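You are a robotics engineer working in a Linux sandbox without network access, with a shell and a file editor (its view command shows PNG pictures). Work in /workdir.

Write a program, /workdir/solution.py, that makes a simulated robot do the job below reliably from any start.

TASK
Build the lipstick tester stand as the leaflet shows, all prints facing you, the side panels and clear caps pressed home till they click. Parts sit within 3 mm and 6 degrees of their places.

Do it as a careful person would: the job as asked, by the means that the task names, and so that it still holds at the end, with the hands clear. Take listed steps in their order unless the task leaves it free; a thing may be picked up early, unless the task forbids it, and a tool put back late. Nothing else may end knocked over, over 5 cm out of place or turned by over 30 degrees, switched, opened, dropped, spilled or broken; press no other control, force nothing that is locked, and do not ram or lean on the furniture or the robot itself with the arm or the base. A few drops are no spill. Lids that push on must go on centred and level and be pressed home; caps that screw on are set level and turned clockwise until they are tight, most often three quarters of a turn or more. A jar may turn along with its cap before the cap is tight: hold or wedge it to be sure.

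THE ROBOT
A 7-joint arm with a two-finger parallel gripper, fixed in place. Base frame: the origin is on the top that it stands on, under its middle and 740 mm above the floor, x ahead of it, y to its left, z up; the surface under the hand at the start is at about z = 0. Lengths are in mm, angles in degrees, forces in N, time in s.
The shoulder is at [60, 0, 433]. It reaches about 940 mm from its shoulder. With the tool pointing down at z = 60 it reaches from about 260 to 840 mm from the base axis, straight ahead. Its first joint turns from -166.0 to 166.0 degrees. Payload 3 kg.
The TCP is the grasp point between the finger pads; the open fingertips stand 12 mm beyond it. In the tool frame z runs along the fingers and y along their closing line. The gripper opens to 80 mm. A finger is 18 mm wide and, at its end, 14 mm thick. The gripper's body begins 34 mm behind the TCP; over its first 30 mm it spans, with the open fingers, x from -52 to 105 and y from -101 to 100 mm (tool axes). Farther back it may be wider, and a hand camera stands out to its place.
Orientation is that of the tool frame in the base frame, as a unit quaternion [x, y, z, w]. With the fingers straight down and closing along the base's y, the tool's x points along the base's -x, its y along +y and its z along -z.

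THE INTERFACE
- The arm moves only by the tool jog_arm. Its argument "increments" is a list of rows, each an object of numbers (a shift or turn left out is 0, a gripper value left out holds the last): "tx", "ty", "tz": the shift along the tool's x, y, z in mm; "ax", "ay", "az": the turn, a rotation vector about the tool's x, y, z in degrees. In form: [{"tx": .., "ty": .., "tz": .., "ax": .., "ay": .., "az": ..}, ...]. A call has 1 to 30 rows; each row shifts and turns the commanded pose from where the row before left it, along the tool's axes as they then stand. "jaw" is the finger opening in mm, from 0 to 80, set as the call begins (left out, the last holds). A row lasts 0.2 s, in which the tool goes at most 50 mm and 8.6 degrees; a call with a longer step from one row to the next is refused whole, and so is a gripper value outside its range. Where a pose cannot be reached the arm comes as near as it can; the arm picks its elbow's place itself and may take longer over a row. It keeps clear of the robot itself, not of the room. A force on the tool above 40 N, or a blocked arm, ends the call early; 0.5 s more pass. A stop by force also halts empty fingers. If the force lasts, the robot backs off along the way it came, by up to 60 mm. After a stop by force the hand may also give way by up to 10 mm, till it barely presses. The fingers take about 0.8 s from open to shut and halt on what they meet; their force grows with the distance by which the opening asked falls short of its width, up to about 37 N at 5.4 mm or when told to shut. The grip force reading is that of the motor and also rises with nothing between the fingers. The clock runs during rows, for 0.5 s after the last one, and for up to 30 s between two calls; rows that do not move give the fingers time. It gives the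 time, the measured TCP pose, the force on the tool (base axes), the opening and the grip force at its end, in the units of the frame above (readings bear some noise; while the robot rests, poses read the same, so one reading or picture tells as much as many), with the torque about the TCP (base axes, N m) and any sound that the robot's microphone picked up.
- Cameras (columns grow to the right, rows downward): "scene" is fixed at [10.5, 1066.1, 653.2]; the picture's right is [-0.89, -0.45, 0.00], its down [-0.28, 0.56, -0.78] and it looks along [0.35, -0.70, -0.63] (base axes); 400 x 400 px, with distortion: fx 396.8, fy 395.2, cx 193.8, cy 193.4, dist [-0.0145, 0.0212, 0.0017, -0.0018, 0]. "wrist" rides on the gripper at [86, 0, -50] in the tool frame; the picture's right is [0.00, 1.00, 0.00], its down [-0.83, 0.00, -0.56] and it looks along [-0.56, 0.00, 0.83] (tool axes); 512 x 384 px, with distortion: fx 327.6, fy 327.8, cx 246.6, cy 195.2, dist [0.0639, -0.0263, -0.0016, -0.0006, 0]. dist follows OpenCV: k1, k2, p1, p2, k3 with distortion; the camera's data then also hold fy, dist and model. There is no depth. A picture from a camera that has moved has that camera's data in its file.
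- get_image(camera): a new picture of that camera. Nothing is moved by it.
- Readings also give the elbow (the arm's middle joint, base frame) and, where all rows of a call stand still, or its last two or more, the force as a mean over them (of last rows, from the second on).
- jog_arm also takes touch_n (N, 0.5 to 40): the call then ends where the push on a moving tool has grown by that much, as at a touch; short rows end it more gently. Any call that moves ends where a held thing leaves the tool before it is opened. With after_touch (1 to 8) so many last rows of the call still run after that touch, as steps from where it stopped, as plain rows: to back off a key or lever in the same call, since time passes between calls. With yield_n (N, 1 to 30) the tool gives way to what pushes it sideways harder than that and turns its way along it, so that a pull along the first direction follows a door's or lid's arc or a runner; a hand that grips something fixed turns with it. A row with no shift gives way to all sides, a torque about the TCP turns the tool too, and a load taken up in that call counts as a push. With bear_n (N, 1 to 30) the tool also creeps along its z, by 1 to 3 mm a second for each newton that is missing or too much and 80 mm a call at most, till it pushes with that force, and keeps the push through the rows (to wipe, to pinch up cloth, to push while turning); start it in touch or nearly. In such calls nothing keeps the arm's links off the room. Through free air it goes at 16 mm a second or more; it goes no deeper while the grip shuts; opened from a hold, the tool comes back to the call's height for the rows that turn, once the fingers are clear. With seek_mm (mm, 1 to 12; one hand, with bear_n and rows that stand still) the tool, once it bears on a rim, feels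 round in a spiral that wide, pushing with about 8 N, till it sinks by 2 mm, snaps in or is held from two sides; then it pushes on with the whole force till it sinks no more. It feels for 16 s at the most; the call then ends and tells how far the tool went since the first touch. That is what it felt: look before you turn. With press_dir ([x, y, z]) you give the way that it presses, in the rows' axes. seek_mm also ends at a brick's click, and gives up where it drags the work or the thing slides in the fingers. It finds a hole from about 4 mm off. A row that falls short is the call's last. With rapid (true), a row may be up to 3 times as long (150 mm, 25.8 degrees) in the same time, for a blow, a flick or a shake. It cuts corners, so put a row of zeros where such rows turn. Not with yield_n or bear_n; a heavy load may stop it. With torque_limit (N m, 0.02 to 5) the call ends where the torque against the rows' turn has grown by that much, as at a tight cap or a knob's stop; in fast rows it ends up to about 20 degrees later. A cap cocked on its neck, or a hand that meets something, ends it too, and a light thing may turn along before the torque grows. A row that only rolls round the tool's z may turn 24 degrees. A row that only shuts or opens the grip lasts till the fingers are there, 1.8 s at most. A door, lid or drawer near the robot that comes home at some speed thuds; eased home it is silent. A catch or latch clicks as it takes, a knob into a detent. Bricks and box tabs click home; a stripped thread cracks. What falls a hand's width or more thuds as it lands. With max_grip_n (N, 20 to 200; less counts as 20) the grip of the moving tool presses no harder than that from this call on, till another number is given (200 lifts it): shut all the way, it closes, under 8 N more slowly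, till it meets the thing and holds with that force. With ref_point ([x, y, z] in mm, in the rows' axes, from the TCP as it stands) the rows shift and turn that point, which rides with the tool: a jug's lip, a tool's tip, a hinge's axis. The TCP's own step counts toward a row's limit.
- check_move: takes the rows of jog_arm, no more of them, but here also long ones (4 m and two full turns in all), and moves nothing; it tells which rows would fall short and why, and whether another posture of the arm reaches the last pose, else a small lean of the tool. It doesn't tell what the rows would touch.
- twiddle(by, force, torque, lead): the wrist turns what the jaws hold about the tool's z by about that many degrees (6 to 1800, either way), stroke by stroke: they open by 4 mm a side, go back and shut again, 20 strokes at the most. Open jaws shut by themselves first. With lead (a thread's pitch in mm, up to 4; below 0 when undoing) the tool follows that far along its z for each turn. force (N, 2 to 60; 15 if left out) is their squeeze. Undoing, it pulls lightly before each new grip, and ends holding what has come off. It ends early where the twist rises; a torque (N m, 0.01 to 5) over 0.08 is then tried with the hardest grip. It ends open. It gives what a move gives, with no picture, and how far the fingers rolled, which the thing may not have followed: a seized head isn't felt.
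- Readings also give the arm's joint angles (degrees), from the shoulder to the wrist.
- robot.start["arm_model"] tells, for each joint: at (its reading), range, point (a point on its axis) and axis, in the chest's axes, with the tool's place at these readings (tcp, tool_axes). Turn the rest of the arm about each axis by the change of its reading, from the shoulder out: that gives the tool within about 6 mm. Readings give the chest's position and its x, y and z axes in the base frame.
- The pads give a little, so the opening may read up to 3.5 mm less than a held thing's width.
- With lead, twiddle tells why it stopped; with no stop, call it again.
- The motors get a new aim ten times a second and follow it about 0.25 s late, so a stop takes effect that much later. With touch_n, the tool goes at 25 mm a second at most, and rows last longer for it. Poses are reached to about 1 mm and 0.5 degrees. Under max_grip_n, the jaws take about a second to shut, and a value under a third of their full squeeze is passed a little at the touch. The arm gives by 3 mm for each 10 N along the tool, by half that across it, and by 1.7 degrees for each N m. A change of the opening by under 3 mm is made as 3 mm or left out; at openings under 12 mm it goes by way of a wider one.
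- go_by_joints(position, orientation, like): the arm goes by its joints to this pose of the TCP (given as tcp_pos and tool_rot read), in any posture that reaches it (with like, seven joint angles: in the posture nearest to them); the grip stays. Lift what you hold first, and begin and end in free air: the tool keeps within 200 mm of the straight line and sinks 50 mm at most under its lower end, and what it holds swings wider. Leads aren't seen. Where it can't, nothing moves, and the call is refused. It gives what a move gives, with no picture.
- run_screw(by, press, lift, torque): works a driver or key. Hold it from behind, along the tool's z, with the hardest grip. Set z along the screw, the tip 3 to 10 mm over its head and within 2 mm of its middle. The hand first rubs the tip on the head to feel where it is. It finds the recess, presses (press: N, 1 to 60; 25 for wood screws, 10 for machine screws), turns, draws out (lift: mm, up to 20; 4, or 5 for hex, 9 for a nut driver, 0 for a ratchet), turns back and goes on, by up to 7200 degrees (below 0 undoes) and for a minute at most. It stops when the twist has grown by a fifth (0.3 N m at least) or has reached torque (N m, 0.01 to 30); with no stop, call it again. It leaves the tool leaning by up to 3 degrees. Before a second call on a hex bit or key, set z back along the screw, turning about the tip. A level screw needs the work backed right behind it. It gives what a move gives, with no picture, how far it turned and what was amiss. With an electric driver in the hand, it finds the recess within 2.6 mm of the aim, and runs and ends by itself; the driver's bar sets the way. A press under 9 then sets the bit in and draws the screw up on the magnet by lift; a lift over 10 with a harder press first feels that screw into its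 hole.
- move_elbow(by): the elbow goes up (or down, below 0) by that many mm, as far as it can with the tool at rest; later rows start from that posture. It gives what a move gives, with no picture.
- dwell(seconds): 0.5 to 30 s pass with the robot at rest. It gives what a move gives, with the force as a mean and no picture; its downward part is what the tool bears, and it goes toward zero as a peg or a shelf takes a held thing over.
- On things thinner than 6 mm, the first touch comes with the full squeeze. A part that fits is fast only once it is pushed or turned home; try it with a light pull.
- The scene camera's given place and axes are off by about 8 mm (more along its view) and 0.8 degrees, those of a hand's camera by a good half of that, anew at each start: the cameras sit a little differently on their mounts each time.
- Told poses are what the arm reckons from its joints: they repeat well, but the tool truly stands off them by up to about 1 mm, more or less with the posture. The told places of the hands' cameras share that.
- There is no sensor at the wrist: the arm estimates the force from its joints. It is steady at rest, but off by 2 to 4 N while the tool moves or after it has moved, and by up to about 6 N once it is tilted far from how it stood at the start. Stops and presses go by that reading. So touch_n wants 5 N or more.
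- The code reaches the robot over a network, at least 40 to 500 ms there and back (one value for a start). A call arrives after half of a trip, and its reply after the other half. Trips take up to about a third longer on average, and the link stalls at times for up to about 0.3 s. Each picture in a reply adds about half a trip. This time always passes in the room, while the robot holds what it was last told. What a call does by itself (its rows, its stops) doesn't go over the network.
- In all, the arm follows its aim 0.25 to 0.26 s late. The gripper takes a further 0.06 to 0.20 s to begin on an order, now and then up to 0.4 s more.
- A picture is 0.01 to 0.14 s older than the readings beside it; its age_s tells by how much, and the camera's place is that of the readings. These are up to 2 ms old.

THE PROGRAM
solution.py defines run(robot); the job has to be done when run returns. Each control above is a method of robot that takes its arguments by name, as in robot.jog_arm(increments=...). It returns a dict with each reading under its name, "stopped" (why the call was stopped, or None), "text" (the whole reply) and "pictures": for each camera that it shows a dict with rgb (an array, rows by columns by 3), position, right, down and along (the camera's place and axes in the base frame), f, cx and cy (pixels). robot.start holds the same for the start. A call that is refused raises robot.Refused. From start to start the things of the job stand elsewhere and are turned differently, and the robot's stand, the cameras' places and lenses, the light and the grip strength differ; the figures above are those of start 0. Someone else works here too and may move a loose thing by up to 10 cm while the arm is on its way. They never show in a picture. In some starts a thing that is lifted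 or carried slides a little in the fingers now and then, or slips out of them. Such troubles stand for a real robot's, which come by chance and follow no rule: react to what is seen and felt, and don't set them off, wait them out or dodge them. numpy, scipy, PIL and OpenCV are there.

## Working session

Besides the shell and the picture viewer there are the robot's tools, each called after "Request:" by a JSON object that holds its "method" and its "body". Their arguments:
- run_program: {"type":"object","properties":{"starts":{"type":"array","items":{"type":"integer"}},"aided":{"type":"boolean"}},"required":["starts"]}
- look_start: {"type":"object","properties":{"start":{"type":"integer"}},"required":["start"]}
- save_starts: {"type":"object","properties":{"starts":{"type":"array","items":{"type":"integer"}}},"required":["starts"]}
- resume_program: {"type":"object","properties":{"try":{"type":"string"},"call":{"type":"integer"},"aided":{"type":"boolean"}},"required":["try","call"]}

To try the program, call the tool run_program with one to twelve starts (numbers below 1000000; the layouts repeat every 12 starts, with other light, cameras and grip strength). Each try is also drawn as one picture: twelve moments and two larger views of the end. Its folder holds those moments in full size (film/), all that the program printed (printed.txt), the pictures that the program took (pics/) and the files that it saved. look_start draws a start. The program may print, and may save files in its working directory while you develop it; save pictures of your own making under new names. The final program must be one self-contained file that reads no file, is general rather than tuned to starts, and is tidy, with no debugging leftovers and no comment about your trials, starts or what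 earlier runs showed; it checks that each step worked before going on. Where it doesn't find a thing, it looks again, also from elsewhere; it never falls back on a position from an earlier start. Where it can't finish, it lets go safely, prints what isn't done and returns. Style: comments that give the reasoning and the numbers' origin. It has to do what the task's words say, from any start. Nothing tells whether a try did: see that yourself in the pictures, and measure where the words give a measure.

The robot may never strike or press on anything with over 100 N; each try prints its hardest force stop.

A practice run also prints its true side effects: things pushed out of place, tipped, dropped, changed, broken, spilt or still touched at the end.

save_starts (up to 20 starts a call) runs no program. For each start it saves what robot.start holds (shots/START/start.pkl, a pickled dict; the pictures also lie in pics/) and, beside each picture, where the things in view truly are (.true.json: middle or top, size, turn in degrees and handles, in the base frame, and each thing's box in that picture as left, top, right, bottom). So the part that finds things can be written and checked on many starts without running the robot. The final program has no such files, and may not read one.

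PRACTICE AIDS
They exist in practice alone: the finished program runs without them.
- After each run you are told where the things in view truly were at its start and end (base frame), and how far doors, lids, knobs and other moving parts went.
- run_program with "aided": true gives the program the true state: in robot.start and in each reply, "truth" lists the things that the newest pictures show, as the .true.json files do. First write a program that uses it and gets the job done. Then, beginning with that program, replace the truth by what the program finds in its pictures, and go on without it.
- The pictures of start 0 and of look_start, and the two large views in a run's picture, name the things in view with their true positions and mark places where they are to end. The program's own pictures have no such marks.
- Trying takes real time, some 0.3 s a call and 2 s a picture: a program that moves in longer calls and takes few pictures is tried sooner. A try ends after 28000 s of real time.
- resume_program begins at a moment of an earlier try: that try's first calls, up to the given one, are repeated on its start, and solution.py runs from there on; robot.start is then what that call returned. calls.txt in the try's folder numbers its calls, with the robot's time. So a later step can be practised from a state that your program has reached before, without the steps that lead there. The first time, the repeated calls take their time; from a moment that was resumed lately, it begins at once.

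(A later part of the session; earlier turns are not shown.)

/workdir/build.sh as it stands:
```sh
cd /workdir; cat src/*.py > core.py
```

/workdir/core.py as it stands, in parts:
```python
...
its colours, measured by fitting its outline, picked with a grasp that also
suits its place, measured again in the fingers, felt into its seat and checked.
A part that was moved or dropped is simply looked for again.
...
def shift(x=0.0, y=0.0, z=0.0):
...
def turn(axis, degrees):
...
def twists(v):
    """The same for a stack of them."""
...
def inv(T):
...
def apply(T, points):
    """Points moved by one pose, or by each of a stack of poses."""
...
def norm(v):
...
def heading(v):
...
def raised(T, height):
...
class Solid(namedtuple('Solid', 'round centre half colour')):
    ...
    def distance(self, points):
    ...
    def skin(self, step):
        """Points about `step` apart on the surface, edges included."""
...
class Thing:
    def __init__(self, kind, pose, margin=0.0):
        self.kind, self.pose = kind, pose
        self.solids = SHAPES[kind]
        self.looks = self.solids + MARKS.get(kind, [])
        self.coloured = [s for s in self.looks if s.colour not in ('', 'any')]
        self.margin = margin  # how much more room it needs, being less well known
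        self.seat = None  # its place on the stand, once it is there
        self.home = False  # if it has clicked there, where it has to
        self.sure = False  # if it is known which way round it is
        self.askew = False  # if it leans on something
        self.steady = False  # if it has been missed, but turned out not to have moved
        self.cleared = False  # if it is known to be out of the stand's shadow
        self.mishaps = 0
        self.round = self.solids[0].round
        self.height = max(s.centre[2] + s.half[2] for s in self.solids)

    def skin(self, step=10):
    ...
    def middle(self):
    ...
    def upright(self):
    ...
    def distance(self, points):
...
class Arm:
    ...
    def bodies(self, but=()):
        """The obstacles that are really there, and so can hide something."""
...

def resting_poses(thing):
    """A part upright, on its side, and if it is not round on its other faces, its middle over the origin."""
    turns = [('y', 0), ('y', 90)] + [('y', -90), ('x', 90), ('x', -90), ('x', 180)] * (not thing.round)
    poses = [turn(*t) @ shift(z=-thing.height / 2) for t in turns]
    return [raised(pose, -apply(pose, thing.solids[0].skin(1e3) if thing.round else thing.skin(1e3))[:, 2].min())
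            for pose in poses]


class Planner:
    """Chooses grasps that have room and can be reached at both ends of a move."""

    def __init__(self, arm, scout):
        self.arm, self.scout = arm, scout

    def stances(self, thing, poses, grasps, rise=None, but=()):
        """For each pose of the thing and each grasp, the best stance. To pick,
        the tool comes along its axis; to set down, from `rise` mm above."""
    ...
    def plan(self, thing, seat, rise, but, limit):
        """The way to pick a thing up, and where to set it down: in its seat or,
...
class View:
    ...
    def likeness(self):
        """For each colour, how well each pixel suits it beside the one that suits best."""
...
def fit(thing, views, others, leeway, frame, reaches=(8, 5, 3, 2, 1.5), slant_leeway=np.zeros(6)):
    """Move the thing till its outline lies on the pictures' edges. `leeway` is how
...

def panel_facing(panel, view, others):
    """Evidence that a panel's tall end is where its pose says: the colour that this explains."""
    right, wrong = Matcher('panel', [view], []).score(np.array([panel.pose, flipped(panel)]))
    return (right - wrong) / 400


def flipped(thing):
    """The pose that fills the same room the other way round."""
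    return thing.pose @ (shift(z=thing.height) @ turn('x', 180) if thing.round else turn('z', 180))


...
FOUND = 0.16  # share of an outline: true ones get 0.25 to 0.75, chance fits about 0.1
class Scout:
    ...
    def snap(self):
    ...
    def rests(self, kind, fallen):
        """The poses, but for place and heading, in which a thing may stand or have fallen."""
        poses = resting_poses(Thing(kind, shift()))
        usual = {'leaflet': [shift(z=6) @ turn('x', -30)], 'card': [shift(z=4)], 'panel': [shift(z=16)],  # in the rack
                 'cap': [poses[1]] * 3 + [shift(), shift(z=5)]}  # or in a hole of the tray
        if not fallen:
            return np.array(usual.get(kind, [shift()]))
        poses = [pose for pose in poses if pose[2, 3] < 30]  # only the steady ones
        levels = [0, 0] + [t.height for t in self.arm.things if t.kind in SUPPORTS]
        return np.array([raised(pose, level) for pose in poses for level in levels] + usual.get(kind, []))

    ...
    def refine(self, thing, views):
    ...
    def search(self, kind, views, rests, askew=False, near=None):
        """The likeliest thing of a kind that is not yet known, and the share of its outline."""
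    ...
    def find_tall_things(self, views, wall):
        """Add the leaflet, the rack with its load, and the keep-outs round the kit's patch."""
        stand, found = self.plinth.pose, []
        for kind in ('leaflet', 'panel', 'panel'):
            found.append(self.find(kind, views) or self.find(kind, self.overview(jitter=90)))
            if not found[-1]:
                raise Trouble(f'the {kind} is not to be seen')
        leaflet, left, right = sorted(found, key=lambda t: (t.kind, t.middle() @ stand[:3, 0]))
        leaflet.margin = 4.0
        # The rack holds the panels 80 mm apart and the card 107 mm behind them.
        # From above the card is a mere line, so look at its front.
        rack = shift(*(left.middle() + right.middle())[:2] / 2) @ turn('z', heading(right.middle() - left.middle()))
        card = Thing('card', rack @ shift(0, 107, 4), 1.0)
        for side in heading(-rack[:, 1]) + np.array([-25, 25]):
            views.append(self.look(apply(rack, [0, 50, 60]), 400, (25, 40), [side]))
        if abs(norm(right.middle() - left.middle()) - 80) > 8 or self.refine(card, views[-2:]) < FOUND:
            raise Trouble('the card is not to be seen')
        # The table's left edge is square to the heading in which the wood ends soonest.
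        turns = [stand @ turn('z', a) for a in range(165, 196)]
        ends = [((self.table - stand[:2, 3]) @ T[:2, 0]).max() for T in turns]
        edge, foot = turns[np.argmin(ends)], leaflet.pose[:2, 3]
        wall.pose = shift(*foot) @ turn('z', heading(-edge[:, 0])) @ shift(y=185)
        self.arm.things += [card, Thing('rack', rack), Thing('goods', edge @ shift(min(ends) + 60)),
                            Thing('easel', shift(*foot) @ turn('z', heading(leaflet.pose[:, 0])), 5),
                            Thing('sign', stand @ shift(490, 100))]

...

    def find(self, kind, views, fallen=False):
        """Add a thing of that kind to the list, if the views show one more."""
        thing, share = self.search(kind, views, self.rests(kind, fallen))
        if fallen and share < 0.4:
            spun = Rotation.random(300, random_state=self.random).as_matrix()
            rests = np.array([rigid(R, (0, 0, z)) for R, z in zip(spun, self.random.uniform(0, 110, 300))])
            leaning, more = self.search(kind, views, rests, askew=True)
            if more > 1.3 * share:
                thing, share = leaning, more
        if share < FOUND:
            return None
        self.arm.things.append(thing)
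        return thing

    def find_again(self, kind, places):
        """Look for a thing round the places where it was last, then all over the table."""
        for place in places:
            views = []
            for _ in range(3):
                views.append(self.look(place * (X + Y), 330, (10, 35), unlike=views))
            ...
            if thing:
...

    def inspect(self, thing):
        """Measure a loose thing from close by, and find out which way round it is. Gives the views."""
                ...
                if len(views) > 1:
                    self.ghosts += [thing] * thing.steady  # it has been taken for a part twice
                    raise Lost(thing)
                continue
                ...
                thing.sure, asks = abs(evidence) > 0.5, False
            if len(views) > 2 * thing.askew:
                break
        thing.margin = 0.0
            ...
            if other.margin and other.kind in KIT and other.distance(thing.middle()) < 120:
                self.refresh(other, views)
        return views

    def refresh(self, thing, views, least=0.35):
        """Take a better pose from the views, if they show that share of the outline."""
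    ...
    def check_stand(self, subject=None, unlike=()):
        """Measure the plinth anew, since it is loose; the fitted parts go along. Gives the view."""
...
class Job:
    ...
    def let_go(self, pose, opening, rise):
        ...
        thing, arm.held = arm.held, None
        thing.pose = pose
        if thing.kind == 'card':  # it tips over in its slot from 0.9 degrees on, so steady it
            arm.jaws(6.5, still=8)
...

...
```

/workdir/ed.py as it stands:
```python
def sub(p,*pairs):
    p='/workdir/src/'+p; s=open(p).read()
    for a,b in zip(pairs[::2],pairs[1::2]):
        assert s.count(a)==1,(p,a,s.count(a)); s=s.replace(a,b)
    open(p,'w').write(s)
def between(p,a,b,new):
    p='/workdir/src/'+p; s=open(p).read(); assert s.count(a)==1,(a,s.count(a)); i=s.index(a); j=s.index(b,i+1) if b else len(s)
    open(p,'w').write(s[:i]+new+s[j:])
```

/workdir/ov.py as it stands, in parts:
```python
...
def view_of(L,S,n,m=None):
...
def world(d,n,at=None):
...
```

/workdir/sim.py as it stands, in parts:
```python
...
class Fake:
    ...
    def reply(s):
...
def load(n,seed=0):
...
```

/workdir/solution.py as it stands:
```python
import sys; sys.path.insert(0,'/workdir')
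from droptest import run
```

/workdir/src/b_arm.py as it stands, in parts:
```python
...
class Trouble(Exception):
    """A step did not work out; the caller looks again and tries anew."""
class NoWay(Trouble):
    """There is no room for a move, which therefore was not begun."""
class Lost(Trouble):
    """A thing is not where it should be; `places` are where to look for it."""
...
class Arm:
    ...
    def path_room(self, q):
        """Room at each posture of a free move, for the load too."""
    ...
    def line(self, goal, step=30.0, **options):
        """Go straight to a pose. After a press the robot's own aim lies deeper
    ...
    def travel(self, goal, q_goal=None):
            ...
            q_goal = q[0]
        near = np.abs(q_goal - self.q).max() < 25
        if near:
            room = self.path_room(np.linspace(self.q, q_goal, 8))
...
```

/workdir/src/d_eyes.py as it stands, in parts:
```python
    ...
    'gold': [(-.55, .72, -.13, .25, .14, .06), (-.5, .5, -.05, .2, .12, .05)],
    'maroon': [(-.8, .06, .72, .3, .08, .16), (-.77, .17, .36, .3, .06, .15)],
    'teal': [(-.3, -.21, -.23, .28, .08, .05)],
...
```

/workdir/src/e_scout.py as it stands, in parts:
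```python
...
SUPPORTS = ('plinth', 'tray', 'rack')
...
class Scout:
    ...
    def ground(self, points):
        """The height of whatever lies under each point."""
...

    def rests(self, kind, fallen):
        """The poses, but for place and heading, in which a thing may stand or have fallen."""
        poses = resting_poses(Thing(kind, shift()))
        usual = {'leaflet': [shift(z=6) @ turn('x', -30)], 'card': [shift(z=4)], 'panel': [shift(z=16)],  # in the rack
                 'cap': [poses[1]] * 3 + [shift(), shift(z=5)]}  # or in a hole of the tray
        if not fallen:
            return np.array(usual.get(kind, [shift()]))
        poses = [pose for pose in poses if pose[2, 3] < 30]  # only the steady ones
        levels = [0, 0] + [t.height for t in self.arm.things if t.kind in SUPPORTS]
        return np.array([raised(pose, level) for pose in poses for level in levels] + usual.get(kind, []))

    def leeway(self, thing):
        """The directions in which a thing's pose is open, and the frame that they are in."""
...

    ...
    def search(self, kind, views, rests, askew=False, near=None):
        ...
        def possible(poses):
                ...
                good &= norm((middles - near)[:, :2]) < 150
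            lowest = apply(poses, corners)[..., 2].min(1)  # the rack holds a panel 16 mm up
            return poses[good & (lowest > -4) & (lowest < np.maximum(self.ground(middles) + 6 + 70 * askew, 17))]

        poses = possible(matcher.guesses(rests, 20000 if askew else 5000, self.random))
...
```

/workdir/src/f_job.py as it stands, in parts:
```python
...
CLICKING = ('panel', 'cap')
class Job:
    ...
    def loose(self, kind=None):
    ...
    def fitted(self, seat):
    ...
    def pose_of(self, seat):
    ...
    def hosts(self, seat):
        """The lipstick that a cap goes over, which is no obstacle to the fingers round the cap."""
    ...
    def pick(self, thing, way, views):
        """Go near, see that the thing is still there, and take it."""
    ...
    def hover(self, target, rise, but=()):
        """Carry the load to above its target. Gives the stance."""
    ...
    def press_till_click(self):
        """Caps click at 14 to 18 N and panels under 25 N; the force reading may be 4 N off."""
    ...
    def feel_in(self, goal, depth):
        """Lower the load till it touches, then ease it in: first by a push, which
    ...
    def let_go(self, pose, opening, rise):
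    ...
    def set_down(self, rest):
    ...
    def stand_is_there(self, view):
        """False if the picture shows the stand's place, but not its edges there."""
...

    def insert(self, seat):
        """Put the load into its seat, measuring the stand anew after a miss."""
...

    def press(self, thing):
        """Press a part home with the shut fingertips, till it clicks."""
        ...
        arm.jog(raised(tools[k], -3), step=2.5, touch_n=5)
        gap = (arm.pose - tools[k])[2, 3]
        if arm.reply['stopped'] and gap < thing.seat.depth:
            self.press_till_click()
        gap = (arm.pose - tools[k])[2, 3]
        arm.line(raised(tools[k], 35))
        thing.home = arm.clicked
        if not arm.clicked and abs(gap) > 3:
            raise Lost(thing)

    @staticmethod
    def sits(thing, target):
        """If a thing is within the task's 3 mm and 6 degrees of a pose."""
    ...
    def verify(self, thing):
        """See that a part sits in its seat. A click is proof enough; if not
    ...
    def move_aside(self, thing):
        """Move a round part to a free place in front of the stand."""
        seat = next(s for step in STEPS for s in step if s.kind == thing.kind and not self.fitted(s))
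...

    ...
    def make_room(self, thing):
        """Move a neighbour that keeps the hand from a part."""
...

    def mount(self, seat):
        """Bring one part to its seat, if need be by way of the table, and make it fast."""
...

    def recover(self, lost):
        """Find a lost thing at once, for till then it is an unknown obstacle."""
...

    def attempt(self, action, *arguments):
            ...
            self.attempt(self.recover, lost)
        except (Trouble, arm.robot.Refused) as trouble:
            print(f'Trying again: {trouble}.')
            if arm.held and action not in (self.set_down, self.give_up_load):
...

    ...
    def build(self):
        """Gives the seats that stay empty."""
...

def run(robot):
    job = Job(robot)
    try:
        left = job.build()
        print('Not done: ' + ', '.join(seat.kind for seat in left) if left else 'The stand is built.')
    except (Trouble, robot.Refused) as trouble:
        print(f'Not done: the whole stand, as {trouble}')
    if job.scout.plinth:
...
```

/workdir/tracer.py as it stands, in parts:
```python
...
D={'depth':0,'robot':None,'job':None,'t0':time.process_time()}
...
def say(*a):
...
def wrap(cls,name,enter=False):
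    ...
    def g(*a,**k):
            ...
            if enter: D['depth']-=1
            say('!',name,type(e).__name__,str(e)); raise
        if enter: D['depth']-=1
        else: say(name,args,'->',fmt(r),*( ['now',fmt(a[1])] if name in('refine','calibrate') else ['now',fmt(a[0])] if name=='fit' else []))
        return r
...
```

```bash
cd /workdir && cat > e1.py <<'EOF'
from ed import *
sub('a_shapes.py',
"""suits its place, measured again in the fingers, felt into its seat and checked.""",
"""suits its place, felt into its seat, pressed home if it clicks, and checked.""",
"""        self.mishaps = 0
""","""        self.views = []  # the pictures that it was found in, while it has not been moved
        self.mishaps = 0
""")
between('c_plan.py','def resting_poses','class Planner','''def resting_poses(thing):
    """The steady poses of a part on the table, its middle over the origin: under four times as high as wide."""
    turns = [('y', 0), ('y', 90)] + [('y', -90), ('x', 90), ('x', -90), ('x', 180)] * (not thing.round)
    poses = [turn(*t) @ shift(z=-thing.height / 2) for t in turns]
    corners = thing.solids[0].skin(1e3) if thing.round else thing.skin(1e3)
    return [raised(pose, -points[:, 2].min()) for pose, points in zip(poses, apply(np.array(poses), corners))
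            if np.ptp(points[:, 2]) < 4 * np.ptp(points[:, :2], axis=0).min()]


''')
sub('e_scout.py',
"""        poses = resting_poses(Thing(kind, shift()))
        usual = {'leaflet': [shift(z=6) @ turn('x', -30)], 'card': [shift(z=4)], 'panel': [shift(z=16)],  # in the rack
                 'cap': [poses[1]] * 3""","""        poses = resting_poses(Thing(kind, shift()))
        usual = {'leaflet': [shift(z=6) @ turn('x', -30)], 'card': [shift(z=4)], 'panel': [shift(z=16)],  # in the rack
                 'cap': poses[1:] * 3""",
"""        poses = [pose for pose in poses if pose[2, 3] < 30]  # only the steady ones
""","",
"""        self.arm.things.append(thing)
        return thing
""","""        thing.views = views
        self.arm.things.append(thing)
        return thing
""",
"""                    self.ghosts += [thing] * thing.steady  # it has been taken for a part twice
""","""                    if thing.steady:  # it has been taken for a part twice
                        self.ghosts.append(thing)
""",
"""            if len(views) > 2 * thing.askew:
""","""            if len(views) >= (3 if thing.askew else 1 if thing.round else 2):
""",
"""                self.refresh(other, views)
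        return views""","""                self.refresh(other, other.views + views)
        return views""",
"card = Thing('card', rack @ shift(0, 107, 4), 1.0)\n","card = Thing('card', rack @ shift(0, 107, 4), 1.0)\n        card.views = views\n")
sub('f_job.py',"""        thing.pose = pose
        if thing.kind == 'card':""","""        thing.pose, thing.views = pose, []
        if thing.kind == 'card':""")
EOF
python3 e1.py && sh build.sh && cat > t26.py <<'EOF'
# panel facing by outline share, on all logged 'facing panel' lines
import glob,re,ov,core,numpy as np
from core import *
for d in sorted(glob.glob('runs/02[5-9]*')+glob.glob('runs/030*')):
    try: lines=[l for l in open(d+'/trace.txt') if 'facing panel' in l]
    except Exception: continue
    if not lines: continue
    for l in lines:
        n=int(re.search(r' V(\d+)',l).group(1)); p=np.array(list(map(float,re.search(r'panel\(([-\d.]+) ([-\d.]+) ([-\d.]+)',l).groups())))
        j,L,S=ov.world(d,n); v=ov.view_of(L,S,n)
        t=min([t for t in j.arm.things if t.kind=='panel'],key=lambda t:norm(t.pose[:3,3]-p)); o=j.arm.bodies([t])
        j.scout.refine(t,[v])
        sh=[]
        for pose in (t.pose,flipped(t)):
            u=Thing('panel',pose); sh.append(fit(u,[v],o,[2,2,0,0,0,2],shift(*u.middle()),reaches=(3,2,1.5)))
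        print(d[5:],n,t.pose[:3,3].round(),'up' if t.upright() else 'flat','old',l.split()[-1],'shares %.2f %.2f'%tuple(sh),flush=True)
EOF
time python3 t26.py
```

```text
025_start0 48 [275.  16.  16.] up old 2.34 shares 0.44 0.11
025_start1 73 [ 293. -105.   16.] up old 3.84 shares 0.45 0.08
025_start1 150 [350. -50.  16.] up old 2.84 shares 0.50 0.11
026_start0 47 [276.  16.  16.] up old 2.67 shares 0.48 0.12
026_start0 54 [278.  95.  16.] up old 3.23 shares 0.49 0.12
026_start1 51 [ 292. -106.   16.] up old 2.77 shares 0.50 0.09
026_start1 95 [350. -50.  16.] up old 2.72 shares 0.53 0.11
027_start0 47 [277.  95.  16.] up old 2.82 shares 0.52 0.09
027_start0 52 [275.  13.  16.] up old 1.90 shares 0.35 0.10
027_start1 115 [350. -50.  16.] up old 2.39 shares 0.50 0.11
027_start1 117 [ 292. -105.   16.] up old 2.64 shares 0.54 0.10
027_start11 66 [355. 123.  16.] up old 3.09 shares 0.49 0.12
027_start11 68 [353.  43.  16.] up old 3.02 shares 0.49 0.12
027_start2 57 [388. -28.  16.] up old 2.46 shares 0.43 0.10
027_start2 59 [329. -82.  16.] up old 2.77 shares 0.47 0.09
027_start3 53 [ 119. -258.   16.] up old 1.98 shares 0.37 0.08
027_start3 59 [  37. -258.   16.] up old 3.00 shares 0.35 0.06
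027_start5 60 [331.  13.  16.] up old 2.58 shares 0.34 0.05
027_start5 65 [321.  98.  16.] up old 3.17 shares 0.46 0.11
027_start7 48 [   4. -282.   16.] up old 2.77 shares 0.39 0.08
027_start7 50 [  84. -282.   16.] up old 3.06 shares 0.33 0.06
027_start8 92 [366. -48.  16.] up old 3.09 shares 0.44 0.10
027_start8 94 [ 305. -101.   16.] up old 2.91 shares 0.50 0.10
027_start9 46 [ 180. -284.   16.] up old 2.80 shares 0.48 0.09
027_start9 52 [ 100. -282.   16.] up old 2.04 shares 0.47 0.10
028_start10 50 [ 291. -163.   16.] up old 3.11 shares 0.33 0.08
028_start10 52 [ 244. -228.   16.] up old 2.13 shares 0.36 0.11
028_start19 49 [  83. -282.   16.] up old 2.86 shares 0.48 0.10
028_start19 54 [   1. -282.   16.] up old 2.60 shares 0.35 0.08
028_start4 71 [394. -99.  16.] up old 2.90 shares 0.40 0.10
028_start4 75 [ 335. -153.   16.] up old 1.76 shares 0.45 0.10
028_start6 58 [286. -79.  16.] up old 2.72 shares 0.49 0.11
028_start6 60 [ 225. -130.   16.] up old 2.84 shares 0.50 0.12
028_start8 65 [366. -48.  16.] up old 2.93 shares 0.45 0.10
028_start8 67 [ 305. -101.   16.] up old 3.30 shares 0.51 0.10
029_start2 113 [329. -82.  16.] up old 2.54 shares 0.40 0.08
029_start2 154 [388. -27.  16.] up old 3.08 shares 0.47 0.10
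029_start3 60 [  38. -257.   16.] up old 3.25 shares 0.37 0.07
029_start3 98 [ 118. -258.   16.] up old 3.09 shares 0.41 0.09
030_start3 62 [  36. -257.   16.] up old 3.35 shares 0.31 0.05
030_start3 104 [ 119. -258.   16.] up old 2.52 shares 0.38 0.09
030_start3 134 [ 327. -261.   21.] flat old -1.23 shares 0.35 0.25
030_start3 161 [ 472. -379.   10.] up old 2.61 shares 0.60 0.13
030_start3 190 [ 326. -262.   21.] flat old 4.37 shares 0.38 0.17
030_start3 255 [395. -16.   3.] flat old 3.87 shares 0.46 0.27
030_start7 51 [   4. -282.   16.] up old 2.85 shares 0.42 0.09
030_start7 87 [  82. -282.   16.] up old 2.86 shares 0.32 0.04
030_start7 113 [ 208. -301.   23.] flat old 1.72 shares 0.23 0.14
030_start7 166 [ 457. -357.    7.] up old 1.65 shares 0.36 0.06
030_start7 197 [ 373. -356.   23.] flat old 4.43 shares 0.45 0.23
real	0m7.544s
user	0m6.550s
sys	0m0.854s
```

```bash
cd /workdir && cat > e2.py <<'EOF'
from ed import *
between('d_eyes.py','def panel_facing','def flipped','''def panel_facing(panel, view, others):
    """Evidence that a panel's tall end is where its pose says: more of its outline is found that way."""
    right, wrong = (fit(Thing('panel', pose), [view], others, [2, 2, 0, 0, 0, 2], shift(*panel.middle()), (3, 2, 1.5))
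                    for pose in (panel.pose, flipped(panel)))
    return 10 * (right - wrong)


''')
between('e_scout.py','    def find(self','    def find_again','''    def find(self, kind, views, fallen=False):
        """Add a thing of that kind to the list, if the views show one more."""
        rests = self.rests(kind, fallen)
        thing, share = self.search(kind, views, rests)
        for tilt in (6, 20, 60) * fallen:  # it may lie on anything, and lean by about so much
            if share < 0.4:
                tilts = twists(self.random.normal(0, [0, 0, 0, tilt, tilt, 0], (400, 6)))
                poses = shift() @ tilts @ self.random.choice(rests, 400)
                poses[:, 2, 3] += self.random.uniform(0, 90, 400)
                leaning, more = self.search(kind, views, poses, askew=True)
                if more > share * (1 if thing and thing.askew else 1.3):
                    thing, share = leaning, more
        if share < FOUND:
            return None
        thing.views = views
        self.arm.things.append(thing)
        return thing

''')
sub('e_scout.py',"shift() @ tilts @","tilts @")
EOF
python3 e2.py && sh build.sh && cat > t27.py <<'EOF'
import sys,ov,core,time,numpy as np,tracer
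from core import *
C=[('030_start3','grey',(354,358,361)),('030_start3','panel',(89,94,99)),('030_start3','panel',(121,125,131)),('030_start7','panel',(213,217,221)),('030_start7','panel',(103,107,110)),('030_start7','panel',(184,189,193))]
for d,k,ns in C:
    d='runs/'+d; j,L,S=ov.world(d,ns[-1]); V=[ov.view_of(L,S,n) for n in ns]
    for rep in range(4):
        t0=time.time(); t=j.scout.find(k,V,True)
        if t: j.arm.things.remove(t); print(d,ns,tracer.fmt(t),t.middle().round(),t.askew,'%.2f'%j.scout.refine(t,V),'%.1fs'%(time.time()-t0))
        else: print(d,ns,None)
EOF
python3 t27.py; python3 ov.py runs/030_start7 213r 217r 221r
```

```text
runs/030_start3 (354, 358, 361) grey(383.8 -409.7 92.3 y-179.6) [ 384. -410.  101.] True 0.57 1.6s
runs/030_start3 (354, 358, 361) grey(383.8 -409.7 92.3 y0.4) [ 384. -410.  101.] True 0.57 1.4s
runs/030_start3 (354, 358, 361) grey(383.8 -409.7 92.3 y0.5) [ 384. -410.  101.] True 0.57 2.4s
runs/030_start3 (354, 358, 361) grey(383.8 -409.7 92.3 y-179.5) [ 384. -410.  101.] True 0.57 2.4s
runs/030_start3 (89, 94, 99) panel(472.8 -378.8 16.0 y179.9) [ 473. -379.   58.] False 0.28 5.2s
runs/030_start3 (89, 94, 99) panel(472.8 -378.8 16.0 y179.9) [ 473. -379.   58.] False 0.28 4.9s
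runs/030_start3 (89, 94, 99) panel(472.8 -378.8 16.0 y179.9) [ 473. -379.   58.] False 0.28 5.1s
runs/030_start3 (89, 94, 99) panel(472.8 -378.8 16.0 y179.9) [ 473. -379.   58.] False 0.28 5.1s
runs/030_start3 (121, 125, 131) panel(326.5 -261.8 22.2 top>-165 t90) [ 286. -273.   22.] True 0.39 5.3s
runs/030_start3 (121, 125, 131) panel(326.5 -261.8 22.3 top>-165 t90) [ 286. -273.   22.] True 0.39 4.9s
runs/030_start3 (121, 125, 131) panel(326.5 -261.8 22.2 top>-165 t90) [ 286. -273.   22.] True 0.39 5.1s
runs/030_start3 (121, 125, 131) panel(326.5 -261.8 22.3 top>-165 t90) [ 286. -273.   22.] True 0.39 4.6s
runs/030_start7 (213, 217, 221) panel(608.3 -221.2 99.4 top>-14 t135) [ 637. -229.   70.] True 0.19 3.4s
runs/030_start7 (213, 217, 221) panel(609.5 -215.1 90.5 top>-11 t138) [ 637. -221.   59.] True 0.18 3.2s
runs/030_start7 (213, 217, 221) panel(609.5 -210.5 81.8 top>-12 t138) [ 637. -216.   50.] True 0.20 3.1s
runs/030_start7 (213, 217, 221) None
runs/030_start7 (103, 107, 110) panel(208.1 -301.6 23.0 top>-111 t90) [ 193. -341.   23.] False 0.34 4.8s
runs/030_start7 (103, 107, 110) panel(208.3 -301.0 29.0 top>-111 t90) [ 193. -340.   29.] False 0.25 4.7s
runs/030_start7 (103, 107, 110) panel(208.1 -301.6 23.0 top>-111 t90) [ 193. -341.   23.] False 0.34 4.4s
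runs/030_start7 (103, 107, 110) panel(208.3 -301.0 29.0 top>-111 t90) [ 193. -340.   29.] False 0.25 4.5s
runs/030_start7 (184, 189, 193) panel(373.0 -356.1 23.0 top>180 t90) [ 331. -356.   23.] False 0.31 4.7s
runs/030_start7 (184, 189, 193) panel(373.0 -356.1 23.0 top>180 t90) [ 331. -356.   23.] False 0.31 4.6s
runs/030_start7 (184, 189, 193) panel(373.0 -356.1 23.0 top>180 t90) [ 331. -356.   23.] False 0.31 4.8s
runs/030_start7 (184, 189, 193) panel(373.0 -356.1 23.0 top>180 t90) [ 331. -356.   23.] False 0.32 4.7s
```

View /workdir/v/ov.png

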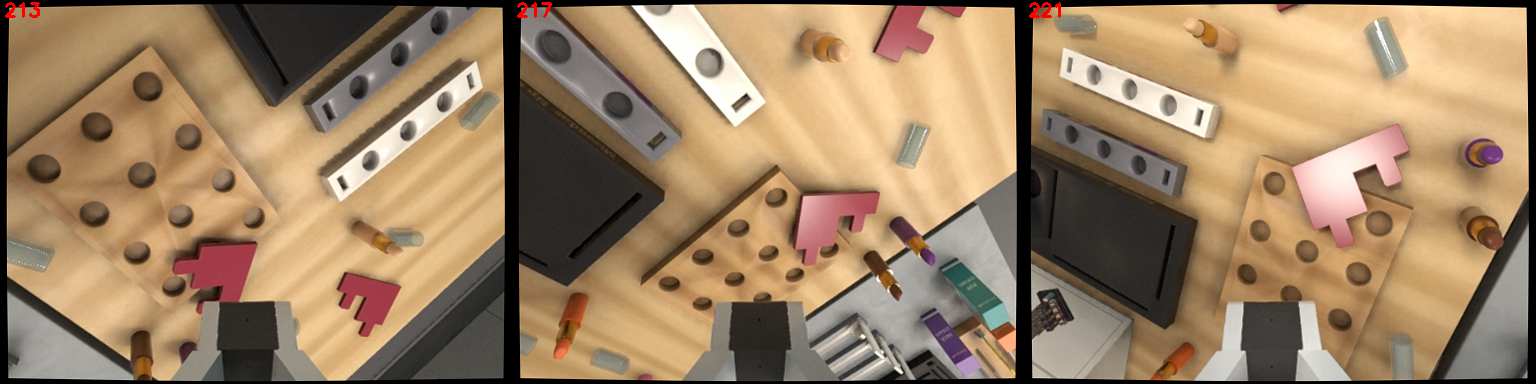

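```bash
cd /workdir && cat > t28.py <<'EOF'
import ov,numpy as np
from core import *
d='runs/030_start7'; j,L,S=ov.world(d,221)
v=ov.view_of(L,S,221)
for p in [(283,172),(290,195),(300,180),(310,165),(320,160),(335,150),(350,145),(372,135),(365,175),(318,235),(330,205),(305,215)]:
    print(p,v.rgb[p[1],p[0]].round(),[round(float(t[p[1],p[0]]),2) for t in v.tones],round(float(v.likeness['maroon'][p[1],p[0]]),2))
v=ov.view_of(L,S,217)
for p in [(295,200),(300,210),(320,200),(350,198),(292,240),(310,225)]:
    print(p,v.rgb[p[1],p[0]].round(),[round(float(t[p[1],p[0]]),2) for t in v.tones],round(float(v.likeness['maroon'][p[1],p[0]]),2))
print([ (t.kind,t.pose[:3,3].round(),round(heading(t.pose[:,0]))) for t in j.arm.things if t.kind in('tray','rack')])
EOF
python3 t28.py
```

```text
(283, 172) [252. 208. 200.] [0.36, -0.26, 0.14] 0.0
(290, 195) [253. 201. 195.] [0.33, -0.24, 0.17] 0.0
(300, 180) [254. 234. 226.] [0.44, -0.31, 0.05] 0.0
(310, 165) [255. 245. 237.] [0.47, -0.33, 0.01] 0.0
(320, 160) [255. 244. 236.] [0.47, -0.33, 0.02] 0.0
(335, 150) [254. 226. 218.] [0.42, -0.29, 0.08] 0.0
(350, 145) [249. 198. 192.] [0.32, -0.24, 0.17] 0.0
(372, 135) [213. 145. 144.] [0.07, -0.18, 0.31] 0.0
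(365, 175) [237. 181. 178.] [0.25, -0.23, 0.21] 0.0
(318, 235) [200. 123. 125.] [-0.04, -0.15, 0.4] 0.0
(330, 205) [253. 201. 196.] [0.34, -0.25, 0.17] 0.0
(305, 215) [229. 167. 164.] [0.19, -0.21, 0.24] 0.0
(295, 200) [235. 177. 176.] [0.24, -0.24, 0.23] 0.0
(300, 210) [221. 158. 157.] [0.15, -0.21, 0.27] 0.0
(320, 200) [200. 122. 126.] [-0.03, -0.16, 0.41] 0.0
(350, 198) [180.  86.  92.] [-0.27, -0.08, 0.63] 0.04
(292, 240) [201. 125. 128.] [-0.03, -0.16, 0.39] 0.0
(310, 225) [200. 124. 126.] [-0.02, -0.16, 0.39] 0.0
[('rack', array([  43., -283.,    0.]), 178), ('tray', array([ 608., -299.,    0.]), -90)]
```

```bash
cd /workdir && cat > e3.py <<'EOF'
from ed import *
sub('d_eyes.py',"(-.77, .17, .36, .3, .06, .15)],","(-.77, .17, .36, .3, .06, .15),\n               (.1, -.2, .3, .22, .05, .12)],  # under glare")
between('e_scout.py','    def rests(self','    def leeway','''    def rests(self, kind, fallen):
        """The poses, but for place and heading, in which a thing may stand or have fallen."""
        poses = resting_poses(Thing(kind, shift()))
        usual = {'leaflet': [shift(z=6) @ turn('x', -30)], 'card': [shift(z=4)], 'panel': [shift(z=16)],  # in the rack
                 'cap': poses[1:] * 3 + [shift(), shift(z=5)]}  # or in a hole of the tray
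        if not fallen:
            return np.array(usual.get(kind, [shift()]))
        levels = [0, 0] + [t.height for t in self.arm.things if t.kind in SUPPORTS]
        return np.array([raised(pose, level) for pose in poses for level in levels] + usual.get(kind, []))

''')
sub('e_scout.py',"""                poses[:, 2, 3] += self.random.uniform(0, 90, 400)
""","""                poses[:, 2, 3] += self.random.uniform(-15, 90, 400)
""",
"""            lowest = apply(poses, corners)[..., 2].min(1)  # the rack holds a panel 16 mm up
            return poses[good & (lowest > -4) & (lowest < np.maximum(self.ground(middles) + 6 + 70 * askew, 17))]
""","""            lowest = apply(poses, corners)[..., 2].min(1)  # the rack holds a panel 16 mm up
            return poses[good & (lowest > -4) & (lowest < np.maximum(self.ground(middles) + 6 + 75 * askew, 17))]
""")
EOF
python3 e3.py && sh build.sh && python3 t27.py
```

```text
runs/030_start3 (354, 358, 361) grey(383.8 -409.7 92.3 y-179.6) [ 384. -410.  101.] True 0.57 1.6s
runs/030_start3 (354, 358, 361) grey(383.8 -409.7 92.3 y0.5) [ 384. -410.  101.] True 0.57 1.5s
runs/030_start3 (354, 358, 361) grey(383.8 -409.7 92.3 y0.4) [ 384. -410.  101.] True 0.57 2.4s
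runs/030_start3 (354, 358, 361) grey(383.8 -409.7 92.3 y-179.6) [ 384. -410.  101.] True 0.57 1.6s
runs/030_start3 (89, 94, 99) panel(472.9 -378.2 9.6 y-179.6 t2.2) [ 472. -380.   52.] True 0.49 2.3s
runs/030_start3 (89, 94, 99) panel(472.7 -378.9 16.0 y180.0) [ 473. -379.   58.] False 0.28 4.8s
runs/030_start3 (89, 94, 99) panel(472.9 -378.3 9.5 y-179.6 t2.1) [ 472. -380.   51.] True 0.49 3.5s
runs/030_start3 (89, 94, 99) panel(472.9 -378.3 9.6 y-179.6 t2.2) [ 472. -380.   52.] True 0.49 2.2s
runs/030_start3 (121, 125, 131) panel(326.5 -261.8 22.2 top>-165 t90) [ 286. -273.   22.] True 0.43 2.2s
runs/030_start3 (121, 125, 131) panel(326.5 -261.8 22.1 top>-165 t90) [ 286. -273.   22.] True 0.43 2.2s
runs/030_start3 (121, 125, 131) panel(326.5 -261.8 22.2 top>-165 t90) [ 286. -273.   22.] True 0.43 2.0s
runs/030_start3 (121, 125, 131) panel(326.5 -261.8 22.2 top>-165 t90) [ 286. -273.   22.] True 0.43 2.1s
runs/030_start7 (213, 217, 221) panel(608.1 -165.5 10.6 top>-47 t79) [ 636. -196.   19.] True 0.40 2.4s
runs/030_start7 (213, 217, 221) panel(608.1 -165.5 10.2 top>-48 t78) [ 636. -196.   19.] True 0.40 3.6s
runs/030_start7 (213, 217, 221) panel(608.1 -165.5 10.4 top>-48 t78) [ 636. -196.   19.] True 0.40 3.6s
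runs/030_start7 (213, 217, 221) panel(608.2 -165.5 10.2 top>-48 t78) [ 636. -196.   19.] True 0.40 2.1s
runs/030_start7 (103, 107, 110) panel(208.1 -301.6 22.6 top>-111 t89) [ 193. -341.   23.] True 0.44 2.1s
runs/030_start7 (103, 107, 110) panel(208.1 -301.6 22.6 top>-111 t89) [ 193. -341.   23.] True 0.44 2.2s
runs/030_start7 (103, 107, 110) panel(208.1 -301.6 22.6 top>-111 t89) [ 193. -341.   23.] True 0.44 2.2s
runs/030_start7 (103, 107, 110) panel(208.1 -301.7 22.6 top>-111 t89) [ 193. -341.   23.] True 0.44 2.1s
runs/030_start7 (184, 189, 193) panel(372.8 -356.1 23.0 top>180 t90) [ 331. -356.   23.] False 0.44 0.8s
runs/030_start7 (184, 189, 193) panel(372.8 -356.1 23.0 top>180 t90) [ 331. -356.   23.] False 0.44 0.7s
runs/030_start7 (184, 189, 193) panel(372.8 -356.1 23.0 top>180 t90) [ 331. -356.   23.] False 0.44 0.6s
runs/030_start7 (184, 189, 193) panel(372.9 -356.1 24.1 top>180 t91) [ 331. -356.   23.] True 0.46 2.3s
```

```bash
cd /workdir && cat > e4.py <<'EOF'
from ed import *
sub('b_arm.py',"""        near = np.abs(q_goal - self.q).max() < 25
""","""        if self.path_room(q_goal[None])[0] < -2:
            raise NoWay('something is in the way')
        near = np.abs(q_goal - self.q).max() < 25
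""")
between('f_job.py','    def insert(self','    def press(self','''    def fit_in(self, thing, seat, askew):
        """Note a part as being in its seat."""
        thing.seat, thing.pose, thing.home, thing.askew = seat, self.pose_of(seat), seat.kind not in CLICKING, askew

    def insert(self, seat):
        """Put the load into its seat, measuring the stand anew after a miss."""
        arm, thing = self.arm, self.arm.held
        for attempt in range(3):
            if attempt:
                self.scout.check_stand()
            stance = self.hover(self.pose_of(seat), seat.rise, self.hosts(seat))
            if attempt or self.stand_is_there(self.scout.snap()):
                arm.clicked = False
                gap, inside = self.feel_in(stance.pose, seat.depth)
                if inside:
                    if seat.kind == 'panel':
                        self.press_till_click()
                    self.fit_in(thing, seat, gap > 2.5)
                    thing.home |= arm.clicked
                    self.let_go(thing.pose, stance.opening, seat.rise)
                    return
                arm.line(stance.start, step=10)
        thing.sure = False
        if seat.kind == 'cap' and gap > seat.depth + 14:  # its lid has met the lipstick's tip
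            over = inv(thing.pose) @ flipped(thing)
            arm.hold, self.origin = arm.hold @ over, self.origin @ over
        raise Trouble('it does not go in')

    def deliver(self, seat):
        """Insert the load. If it slips out right over its seat, it has most likely fallen in."""
        arm = self.arm
        try:
            self.insert(seat)
        except Lost as lost:
            over = (self.pose_of(seat) @ inv(arm.hold))[:2, 3]
            if max(norm(place[:2] - over) for place in lost.places) > 4:
                raise
            self.fit_in(lost.thing, seat, True)
            arm.line(raised(arm.pose, 20), step=15)

''')
sub('f_job.py',"""        gap = (arm.pose - tools[k])[2, 3]
        if arm.reply['stopped'] and gap < thing.seat.depth:
            self.press_till_click()
        gap = (arm.pose - tools[k])[2, 3]
        arm.line(raised(tools[k], 35))
        thing.home = arm.clicked
        if not arm.clicked and abs(gap) > 3:
            raise Lost(thing)
""","""        met = arm.reply['stopped'] and (arm.pose - tools[k])[2, 3] < thing.seat.depth
        if met:
            self.press_till_click()
        gap = (arm.pose - tools[k])[2, 3]
        arm.line(raised(tools[k], 35))
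        thing.home = arm.clicked
        if not (arm.clicked or met and gap < 3):
            raise Lost(thing)
""",
'''"""Move a round part to a free place in front of the stand."""''','''"""Move a part to a free place in front of the stand."""''')
between('f_job.py','    def mount(self','    def recover(','''    def choose(self, seat):
        """The part for a seat: one that has fallen there, else the nearest of those
        that gave least trouble. Anything else that lies on the seat is moved first."""
        way_in = apply(self.pose_of(seat), Thing(seat.kind, shift()).skin(5))
        there = [t for t in self.loose() if t.distance(np.vstack([way_in, way_in + seat.rise * Z])).min() < 2]
        thing = min(self.loose(seat.kind), key=lambda t: (t not in there, t.mishaps, norm(t.middle())), default=None)
        for other in there:
            if other is not thing:
                self.move_aside(other)
        return thing or self.scout.find_again(seat.kind, [])

    def mount(self, seat):
        """Bring one part to its seat, if need be by way of the table, and make it fast."""
        thing = self.fitted(seat)
        if not thing:
            thing = self.choose(seat)
            thing.mishaps += 1
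            for limit in (9, 25, np.inf):
                views = self.scout.inspect(thing)
                target = self.pose_of(seat)
                if self.sits(thing, target):  # it was only lost from sight
                    self.fit_in(thing, seat, True)
                    break
                try:
                    way, rest = self.planner.plan(thing, target, seat.rise, self.hosts(seat), limit)
                except NoWay:
                    if thing.mishaps > 1:
                        self.make_room(thing)
                    raise
                self.pick(thing, way, views)
                if rest is target:
                    self.deliver(seat)
                    break
                self.set_down(rest)
        if not thing.home:
            self.press(thing)
        if seat.kind != 'cap' or not thing.home:
            self.verify(thing)

''')
sub('f_job.py',"except (Trouble, arm.robot.Refused) as trouble:\n            print(f'Trying","except (Trouble, arm.robot.Refused, ValueError) as trouble:  # the last from a fit with too little to go on\n            print(f'Trying")
between('f_job.py','def run(robot)',None,'''def run(robot):
    job = Job(robot)
    left = job.build()
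    if left and job.scout.plinth:
        job.attempt(job.scout.check_stand)  # which takes the hand clear of everything
    print('Not done: ' + ', '.join(seat.kind for seat in left) if left else 'The stand is built.')
''')
EOF
python3 e4.py && sh build.sh && python3 - <<'EOF'
import re
s=open('/workdir/tracer.py').read()
s=s.replace("say('!',name,type(e).__name__,str(e)); raise","say('!',name,type(e).__name__,str(e))\n            if isinstance(e,ValueError) and not getattr(e,'told',0): e.told=1; traceback.print_exc(file=D['out']); print('VALUEERROR',e)\n            raise")
open('/workdir/tracer.py','w').write(s)
open('/workdir/solution.py','w').write("import sys; sys.path.insert(0,'/workdir')\nfrom tracer import run\n")
EOF
time python3 sim.py 0 4
```

```text
0: left [] calls 560 cpu 214 aside 1 down 6 {}
4: left [] calls 508 cpu 181 aside 0 down 4 {}
real	3m36.081s
user	6m33.588s
sys	0m2.292s
```

Request:
{"method": "run_program", "body": {"starts": [36,37]}}

```text
start 36: the program ran to its end; ended at 1885 s after 964 calls; force stops 0; side effects: none; picture: runs/031_start36/film.png
truly, at the start (base frame, mm): lipstick stand plinth middle [381.0, 347.0, 10.0], turned -90.0 degrees; white tier bar middle [198.0, 327.0, 9.0], turned -88.0 degrees; ruby tester lipstick middle [164.0, 555.0, 38.0], turned 131.0 degrees; coral tester lipstick middle [135.0, 652.0, 38.0], turned 151.0 degrees; peony tester lipstick middle [482.0, 523.0, 38.0], turned -24.0 degrees; grey tier bar middle [255.0, 350.0, 9.0], turned -90.0 degrees; violet tester lipstick middle [76.0, 707.0, 38.0], turned 88.0 degrees; cocoa tester lipstick middle [434.0, 534.0, 38.0], turned 35.0 degrees; sand tester lipstick middle [280.0, 711.0, 38.0], turned -133.0 degrees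; header card middle [383.0, 53.0, 104.0], turned -91.0 degrees; applicator pot middle [141.0, 489.0, 27.0], turned 25.0 degrees; stepped side panel middle [277.0, 96.0, 58.0], turned -91.0 degrees; stepped side panel middle [275.0, 16.0, 58.0], turned -91.0 degrees; clear lipstick cap middle [130.0, 401.0, 11.0], turned 172.0 degrees; clear lipstick cap middle [482.0, 402.0, 11.0], turned -71.0 degrees; clear lipstick cap middle [534.0, 572.0, 11.0], turned -161.0 degrees
truly, at the end (base frame, mm): lipstick stand plinth middle [381.0, 346.0, 10.0], turned -90.0 degrees; white tier bar middle [341.0, 376.0, 43.0], turned -90.0 degrees; ruby tester lipstick middle [342.0, 431.0, 76.0], turned 70.0 degrees; coral tester lipstick middle [342.0, 375.0, 76.0], turned -77.0 degrees; peony tester lipstick middle [342.0, 321.0, 76.0], turned -174.0 degrees; grey tier bar middle [397.0, 375.0, 79.0], turned -90.0 degrees; violet tester lipstick middle [398.0, 430.0, 112.0], turned -166.0 degrees; cocoa tester lipstick middle [398.0, 376.0, 112.0], turned 139.0 degrees; sand tester lipstick middle [398.0, 321.0, 112.0], turned -43.0 degrees; header card middle [443.0, 375.0, 106.0], turned -90.0 degrees; applicator pot middle [354.0, 234.0, 37.0], turned -75.0 degrees; stepped side panel middle [369.0, 280.0, 50.0], turned -90.0 degrees; stepped side panel middle [369.0, 470.0, 50.0], turned -90.0 degrees; clear lipstick cap middle [342.0, 321.0, 96.0], turned -95.0 degrees; clear lipstick cap middle [398.0, 376.0, 132.0], turned -15.0 degrees; clear lipstick cap middle [342.0, 375.0, 98.0], turned -179.0 degrees
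Looking again: the cap is not where it should be.
Looking again: the cap is not where it should be.
Trying again: the card does not sit well.
Trying again: the card does not sit well.
Trying again: the card does not sit well.
Trying again: the card does not sit well.
Trying again: the card does not sit well.
Not done: cap
calls 964 time 1884.0 cpu 244
plinth (381.1 346.2 -0.0 y-90.1)

start 37: the program ran to its end; ended at 1399 s after 747 calls; force stops 0; side effects: none; picture: runs/031_start37/film.png
truly, at the start (base frame, mm): lipstick stand plinth middle [585.0, 46.0, 10.0], turned -135.0 degrees; white tier bar middle [383.0, 232.0, 9.0], turned -18.0 degrees; ruby tester lipstick middle [594.0, 228.0, 38.0], turned 79.0 degrees; coral tester lipstick middle [700.0, -1.0, 38.0], turned -9.0 degrees; peony tester lipstick middle [836.0, 217.0, 38.0], turned -93.0 degrees; grey tier bar middle [480.0, 121.0, 9.0], turned -135.0 degrees; violet tester lipstick middle [457.0, 391.0, 38.0], turned -144.0 degrees; cocoa tester lipstick middle [492.0, 296.0, 38.0], turned -35.0 degrees; sand tester lipstick middle [885.0, 266.0, 38.0], turned -69.0 degrees; header card middle [394.0, -154.0, 104.0], turned -136.0 degrees; applicator pot middle [316.0, 126.0, 27.0], turned 99.0 degrees; stepped side panel middle [350.0, -49.0, 58.0], turned -136.0 degrees; stepped side panel middle [292.0, -104.0, 58.0], turned -136.0 degrees; clear lipstick cap middle [548.0, 260.0, 11.0], turned 43.0 degrees; clear lipstick cap middle [505.0, 451.0, 11.0], turned -152.0 degrees; clear lipstick cap middle [579.0, 435.0, 11.0], turned -147.0 degrees
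truly, at the end (base frame, mm): lipstick stand plinth middle [585.0, 46.0, 10.0], turned -135.0 degrees; white tier bar middle [577.0, 94.0, 43.0], turned -135.0 degrees; ruby tester lipstick middle [616.0, 133.0, 76.0], turned 131.0 degrees; coral tester lipstick middle [577.0, 94.0, 76.0], turned -17.0 degrees; peony tester lipstick middle [538.0, 55.0, 76.0], turned -113.0 degrees; grey tier bar middle [617.0, 55.0, 79.0], turned -135.0 degrees; violet tester lipstick middle [656.0, 94.0, 112.0], turned -177.0 degrees; cocoa tester lipstick middle [618.0, 55.0, 112.0], turned -66.0 degrees; sand tester lipstick middle [578.0, 16.0, 112.0], turned 124.0 degrees; header card middle [647.0, 25.0, 106.0], turned -135.0 degrees; applicator pot middle [487.0, -14.0, 37.0], turned -74.0 degrees; stepped side panel middle [530.0, 8.0, 50.0], turned -135.0 degrees; stepped side panel middle [664.0, 142.0, 50.0], turned -135.0 degrees; clear lipstick cap middle [618.0, 55.0, 132.0], turned -44.0 degrees; clear lipstick cap middle [578.0, 16.0, 132.0], turned -46.0 degrees; clear lipstick cap middle [616.0, 133.0, 96.0], turned 30.0 degrees
Looking again: the cap is not where it should be.
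Not done: cap
calls 747 time 1398.8 cpu 223
plinth (584.2 45.9 0.0 y-135.0)
```

```bash
cd /workdir && grep -n '!\| press\|verify' runs/031_start36/trace.txt | grep -A1 -B1 '!\|cap' | cut -c1-150 | sed 's/  */ /g' | head -70; echo; grep -n '!\| press cap\|verify cap' runs/031_start37/trace.txt | cut -c1-150| sed 's/  */ /g'; cat lg.py
```

```text
223: 389 777 124 > verify peony(341.3 320.9 38.5 y-90.1)
249: 433 864 137 ! insert Lost the cap is not where it should be
250: 433 864 137 ! mount Lost the cap is not where it should be
265: 467 932 146 > press cap(397.4 374.8 110.0 y-90.1)
287: 515 1030 158 > press cap(397.3 320.8 110.0 y-90.1)
307: 569 1147 175 > press cap(341.4 428.9 74.0 y-90.1)
328: 629 1271 189 > press cap(341.4 374.9 74.0 y-90.1)
329: 639 1294 190 > verify cap(341.4 374.9 74.0 y-90.1)
349: 678 1369 200 ! inspect Lost the cap is not where it should be
350: 678 1369 200 ! mount Lost the cap is not where it should be
364: 714 1437 207 > press cap(397.3 428.8 110.0 y-90.1)
375: 744 1499 212 > press cap(341.2 320.8 74.0 y-90.1)
387: 771 1553 217 > verify pot(354.1 234.8 10.0 y-90.1)
403: 796 1595 221 > verify card(440.8 374.6 6.0 y-90.1)
413: 804 1606 222 ! verify Trouble the card does not sit well
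414: 804 1606 222 ! mount Trouble the card does not sit well
427: 824 1640 224 > verify card(440.8 374.6 6.0 y-90.1)
437: 834 1653 225 ! verify Trouble the card does not sit well
438: 834 1653 225 ! mount Trouble the card does not sit well
451: 854 1688 227 > verify card(440.8 374.6 6.0 y-90.1)
461: 865 1703 230 ! verify Trouble the card does not sit well
462: 865 1703 230 ! mount Trouble the card does not sit well
475: 886 1740 232 > verify card(440.8 374.6 6.0 y-90.1)
485: 898 1758 235 ! verify Trouble the card does not sit well
486: 898 1758 235 ! mount Trouble the card does not sit well
499: 922 1816 238 > verify card(440.9 374.6 6.0 y-90.1)
509: 934 1833 240 ! verify Trouble the card does not sit well
510: 934 1833 240 ! mount Trouble the card does not sit well
523: 957 1874 243 > verify card(441.1 374.5 6.0 y-90.1)

253: 425 783 141 > press cap(654.3 92.4 110.0 y-135.0)
272: 470 870 152 > press cap(616.1 54.2 110.0 y-135.0)
285: 502 934 159 > press cap(578.0 16.0 110.0 y-135.0)
294: 520 968 163 ! pick Lost the cap is not where it should be
295: 520 968 163 ! mount Lost the cap is not where it should be
319: 574 1073 181 > press cap(576.5 93.7 74.0 y-135.0)
320: 584 1096 184 > verify cap(576.5 93.7 74.0 y-135.0)
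345: 636 1196 198 > press cap(538.3 55.6 74.0 y-135.0)
import sys; from dev import *; import numpy as np
L=readlog(sys.argv[1])
for n,name,k,r,tag in L[int(sys.argv[2]):int(sys.argv[3])]:
    if name=='get_image': print(n,'img',tag); continue
    k=dict(k); inc=k.pop('increments',[]); s=np.sum([[row.get(a,0) for a in('tx','ty','tz','ax','ay','az')] for row in inc],0).round(1) if inc else ''
    k.pop('orientation',0)
    print(n,name,len(inc),s,{a:np.round(b,1).tolist() for a,b in k.items()},'->',r['tcp_pos'],r['ft_force'],r['width'],r['time'],r['stopped'],r['joint angles'] if len(sys.argv)>4 else '',{a:r[a] for a in r if a not in('stopped','text','time','tcp_pos','tool_rot','ft_force','torque','width','finger_force','joint angles','elbow','chest position','chest axes','pictures','truth',"joints allow a turn about the tool's z of",'mean force')})
```

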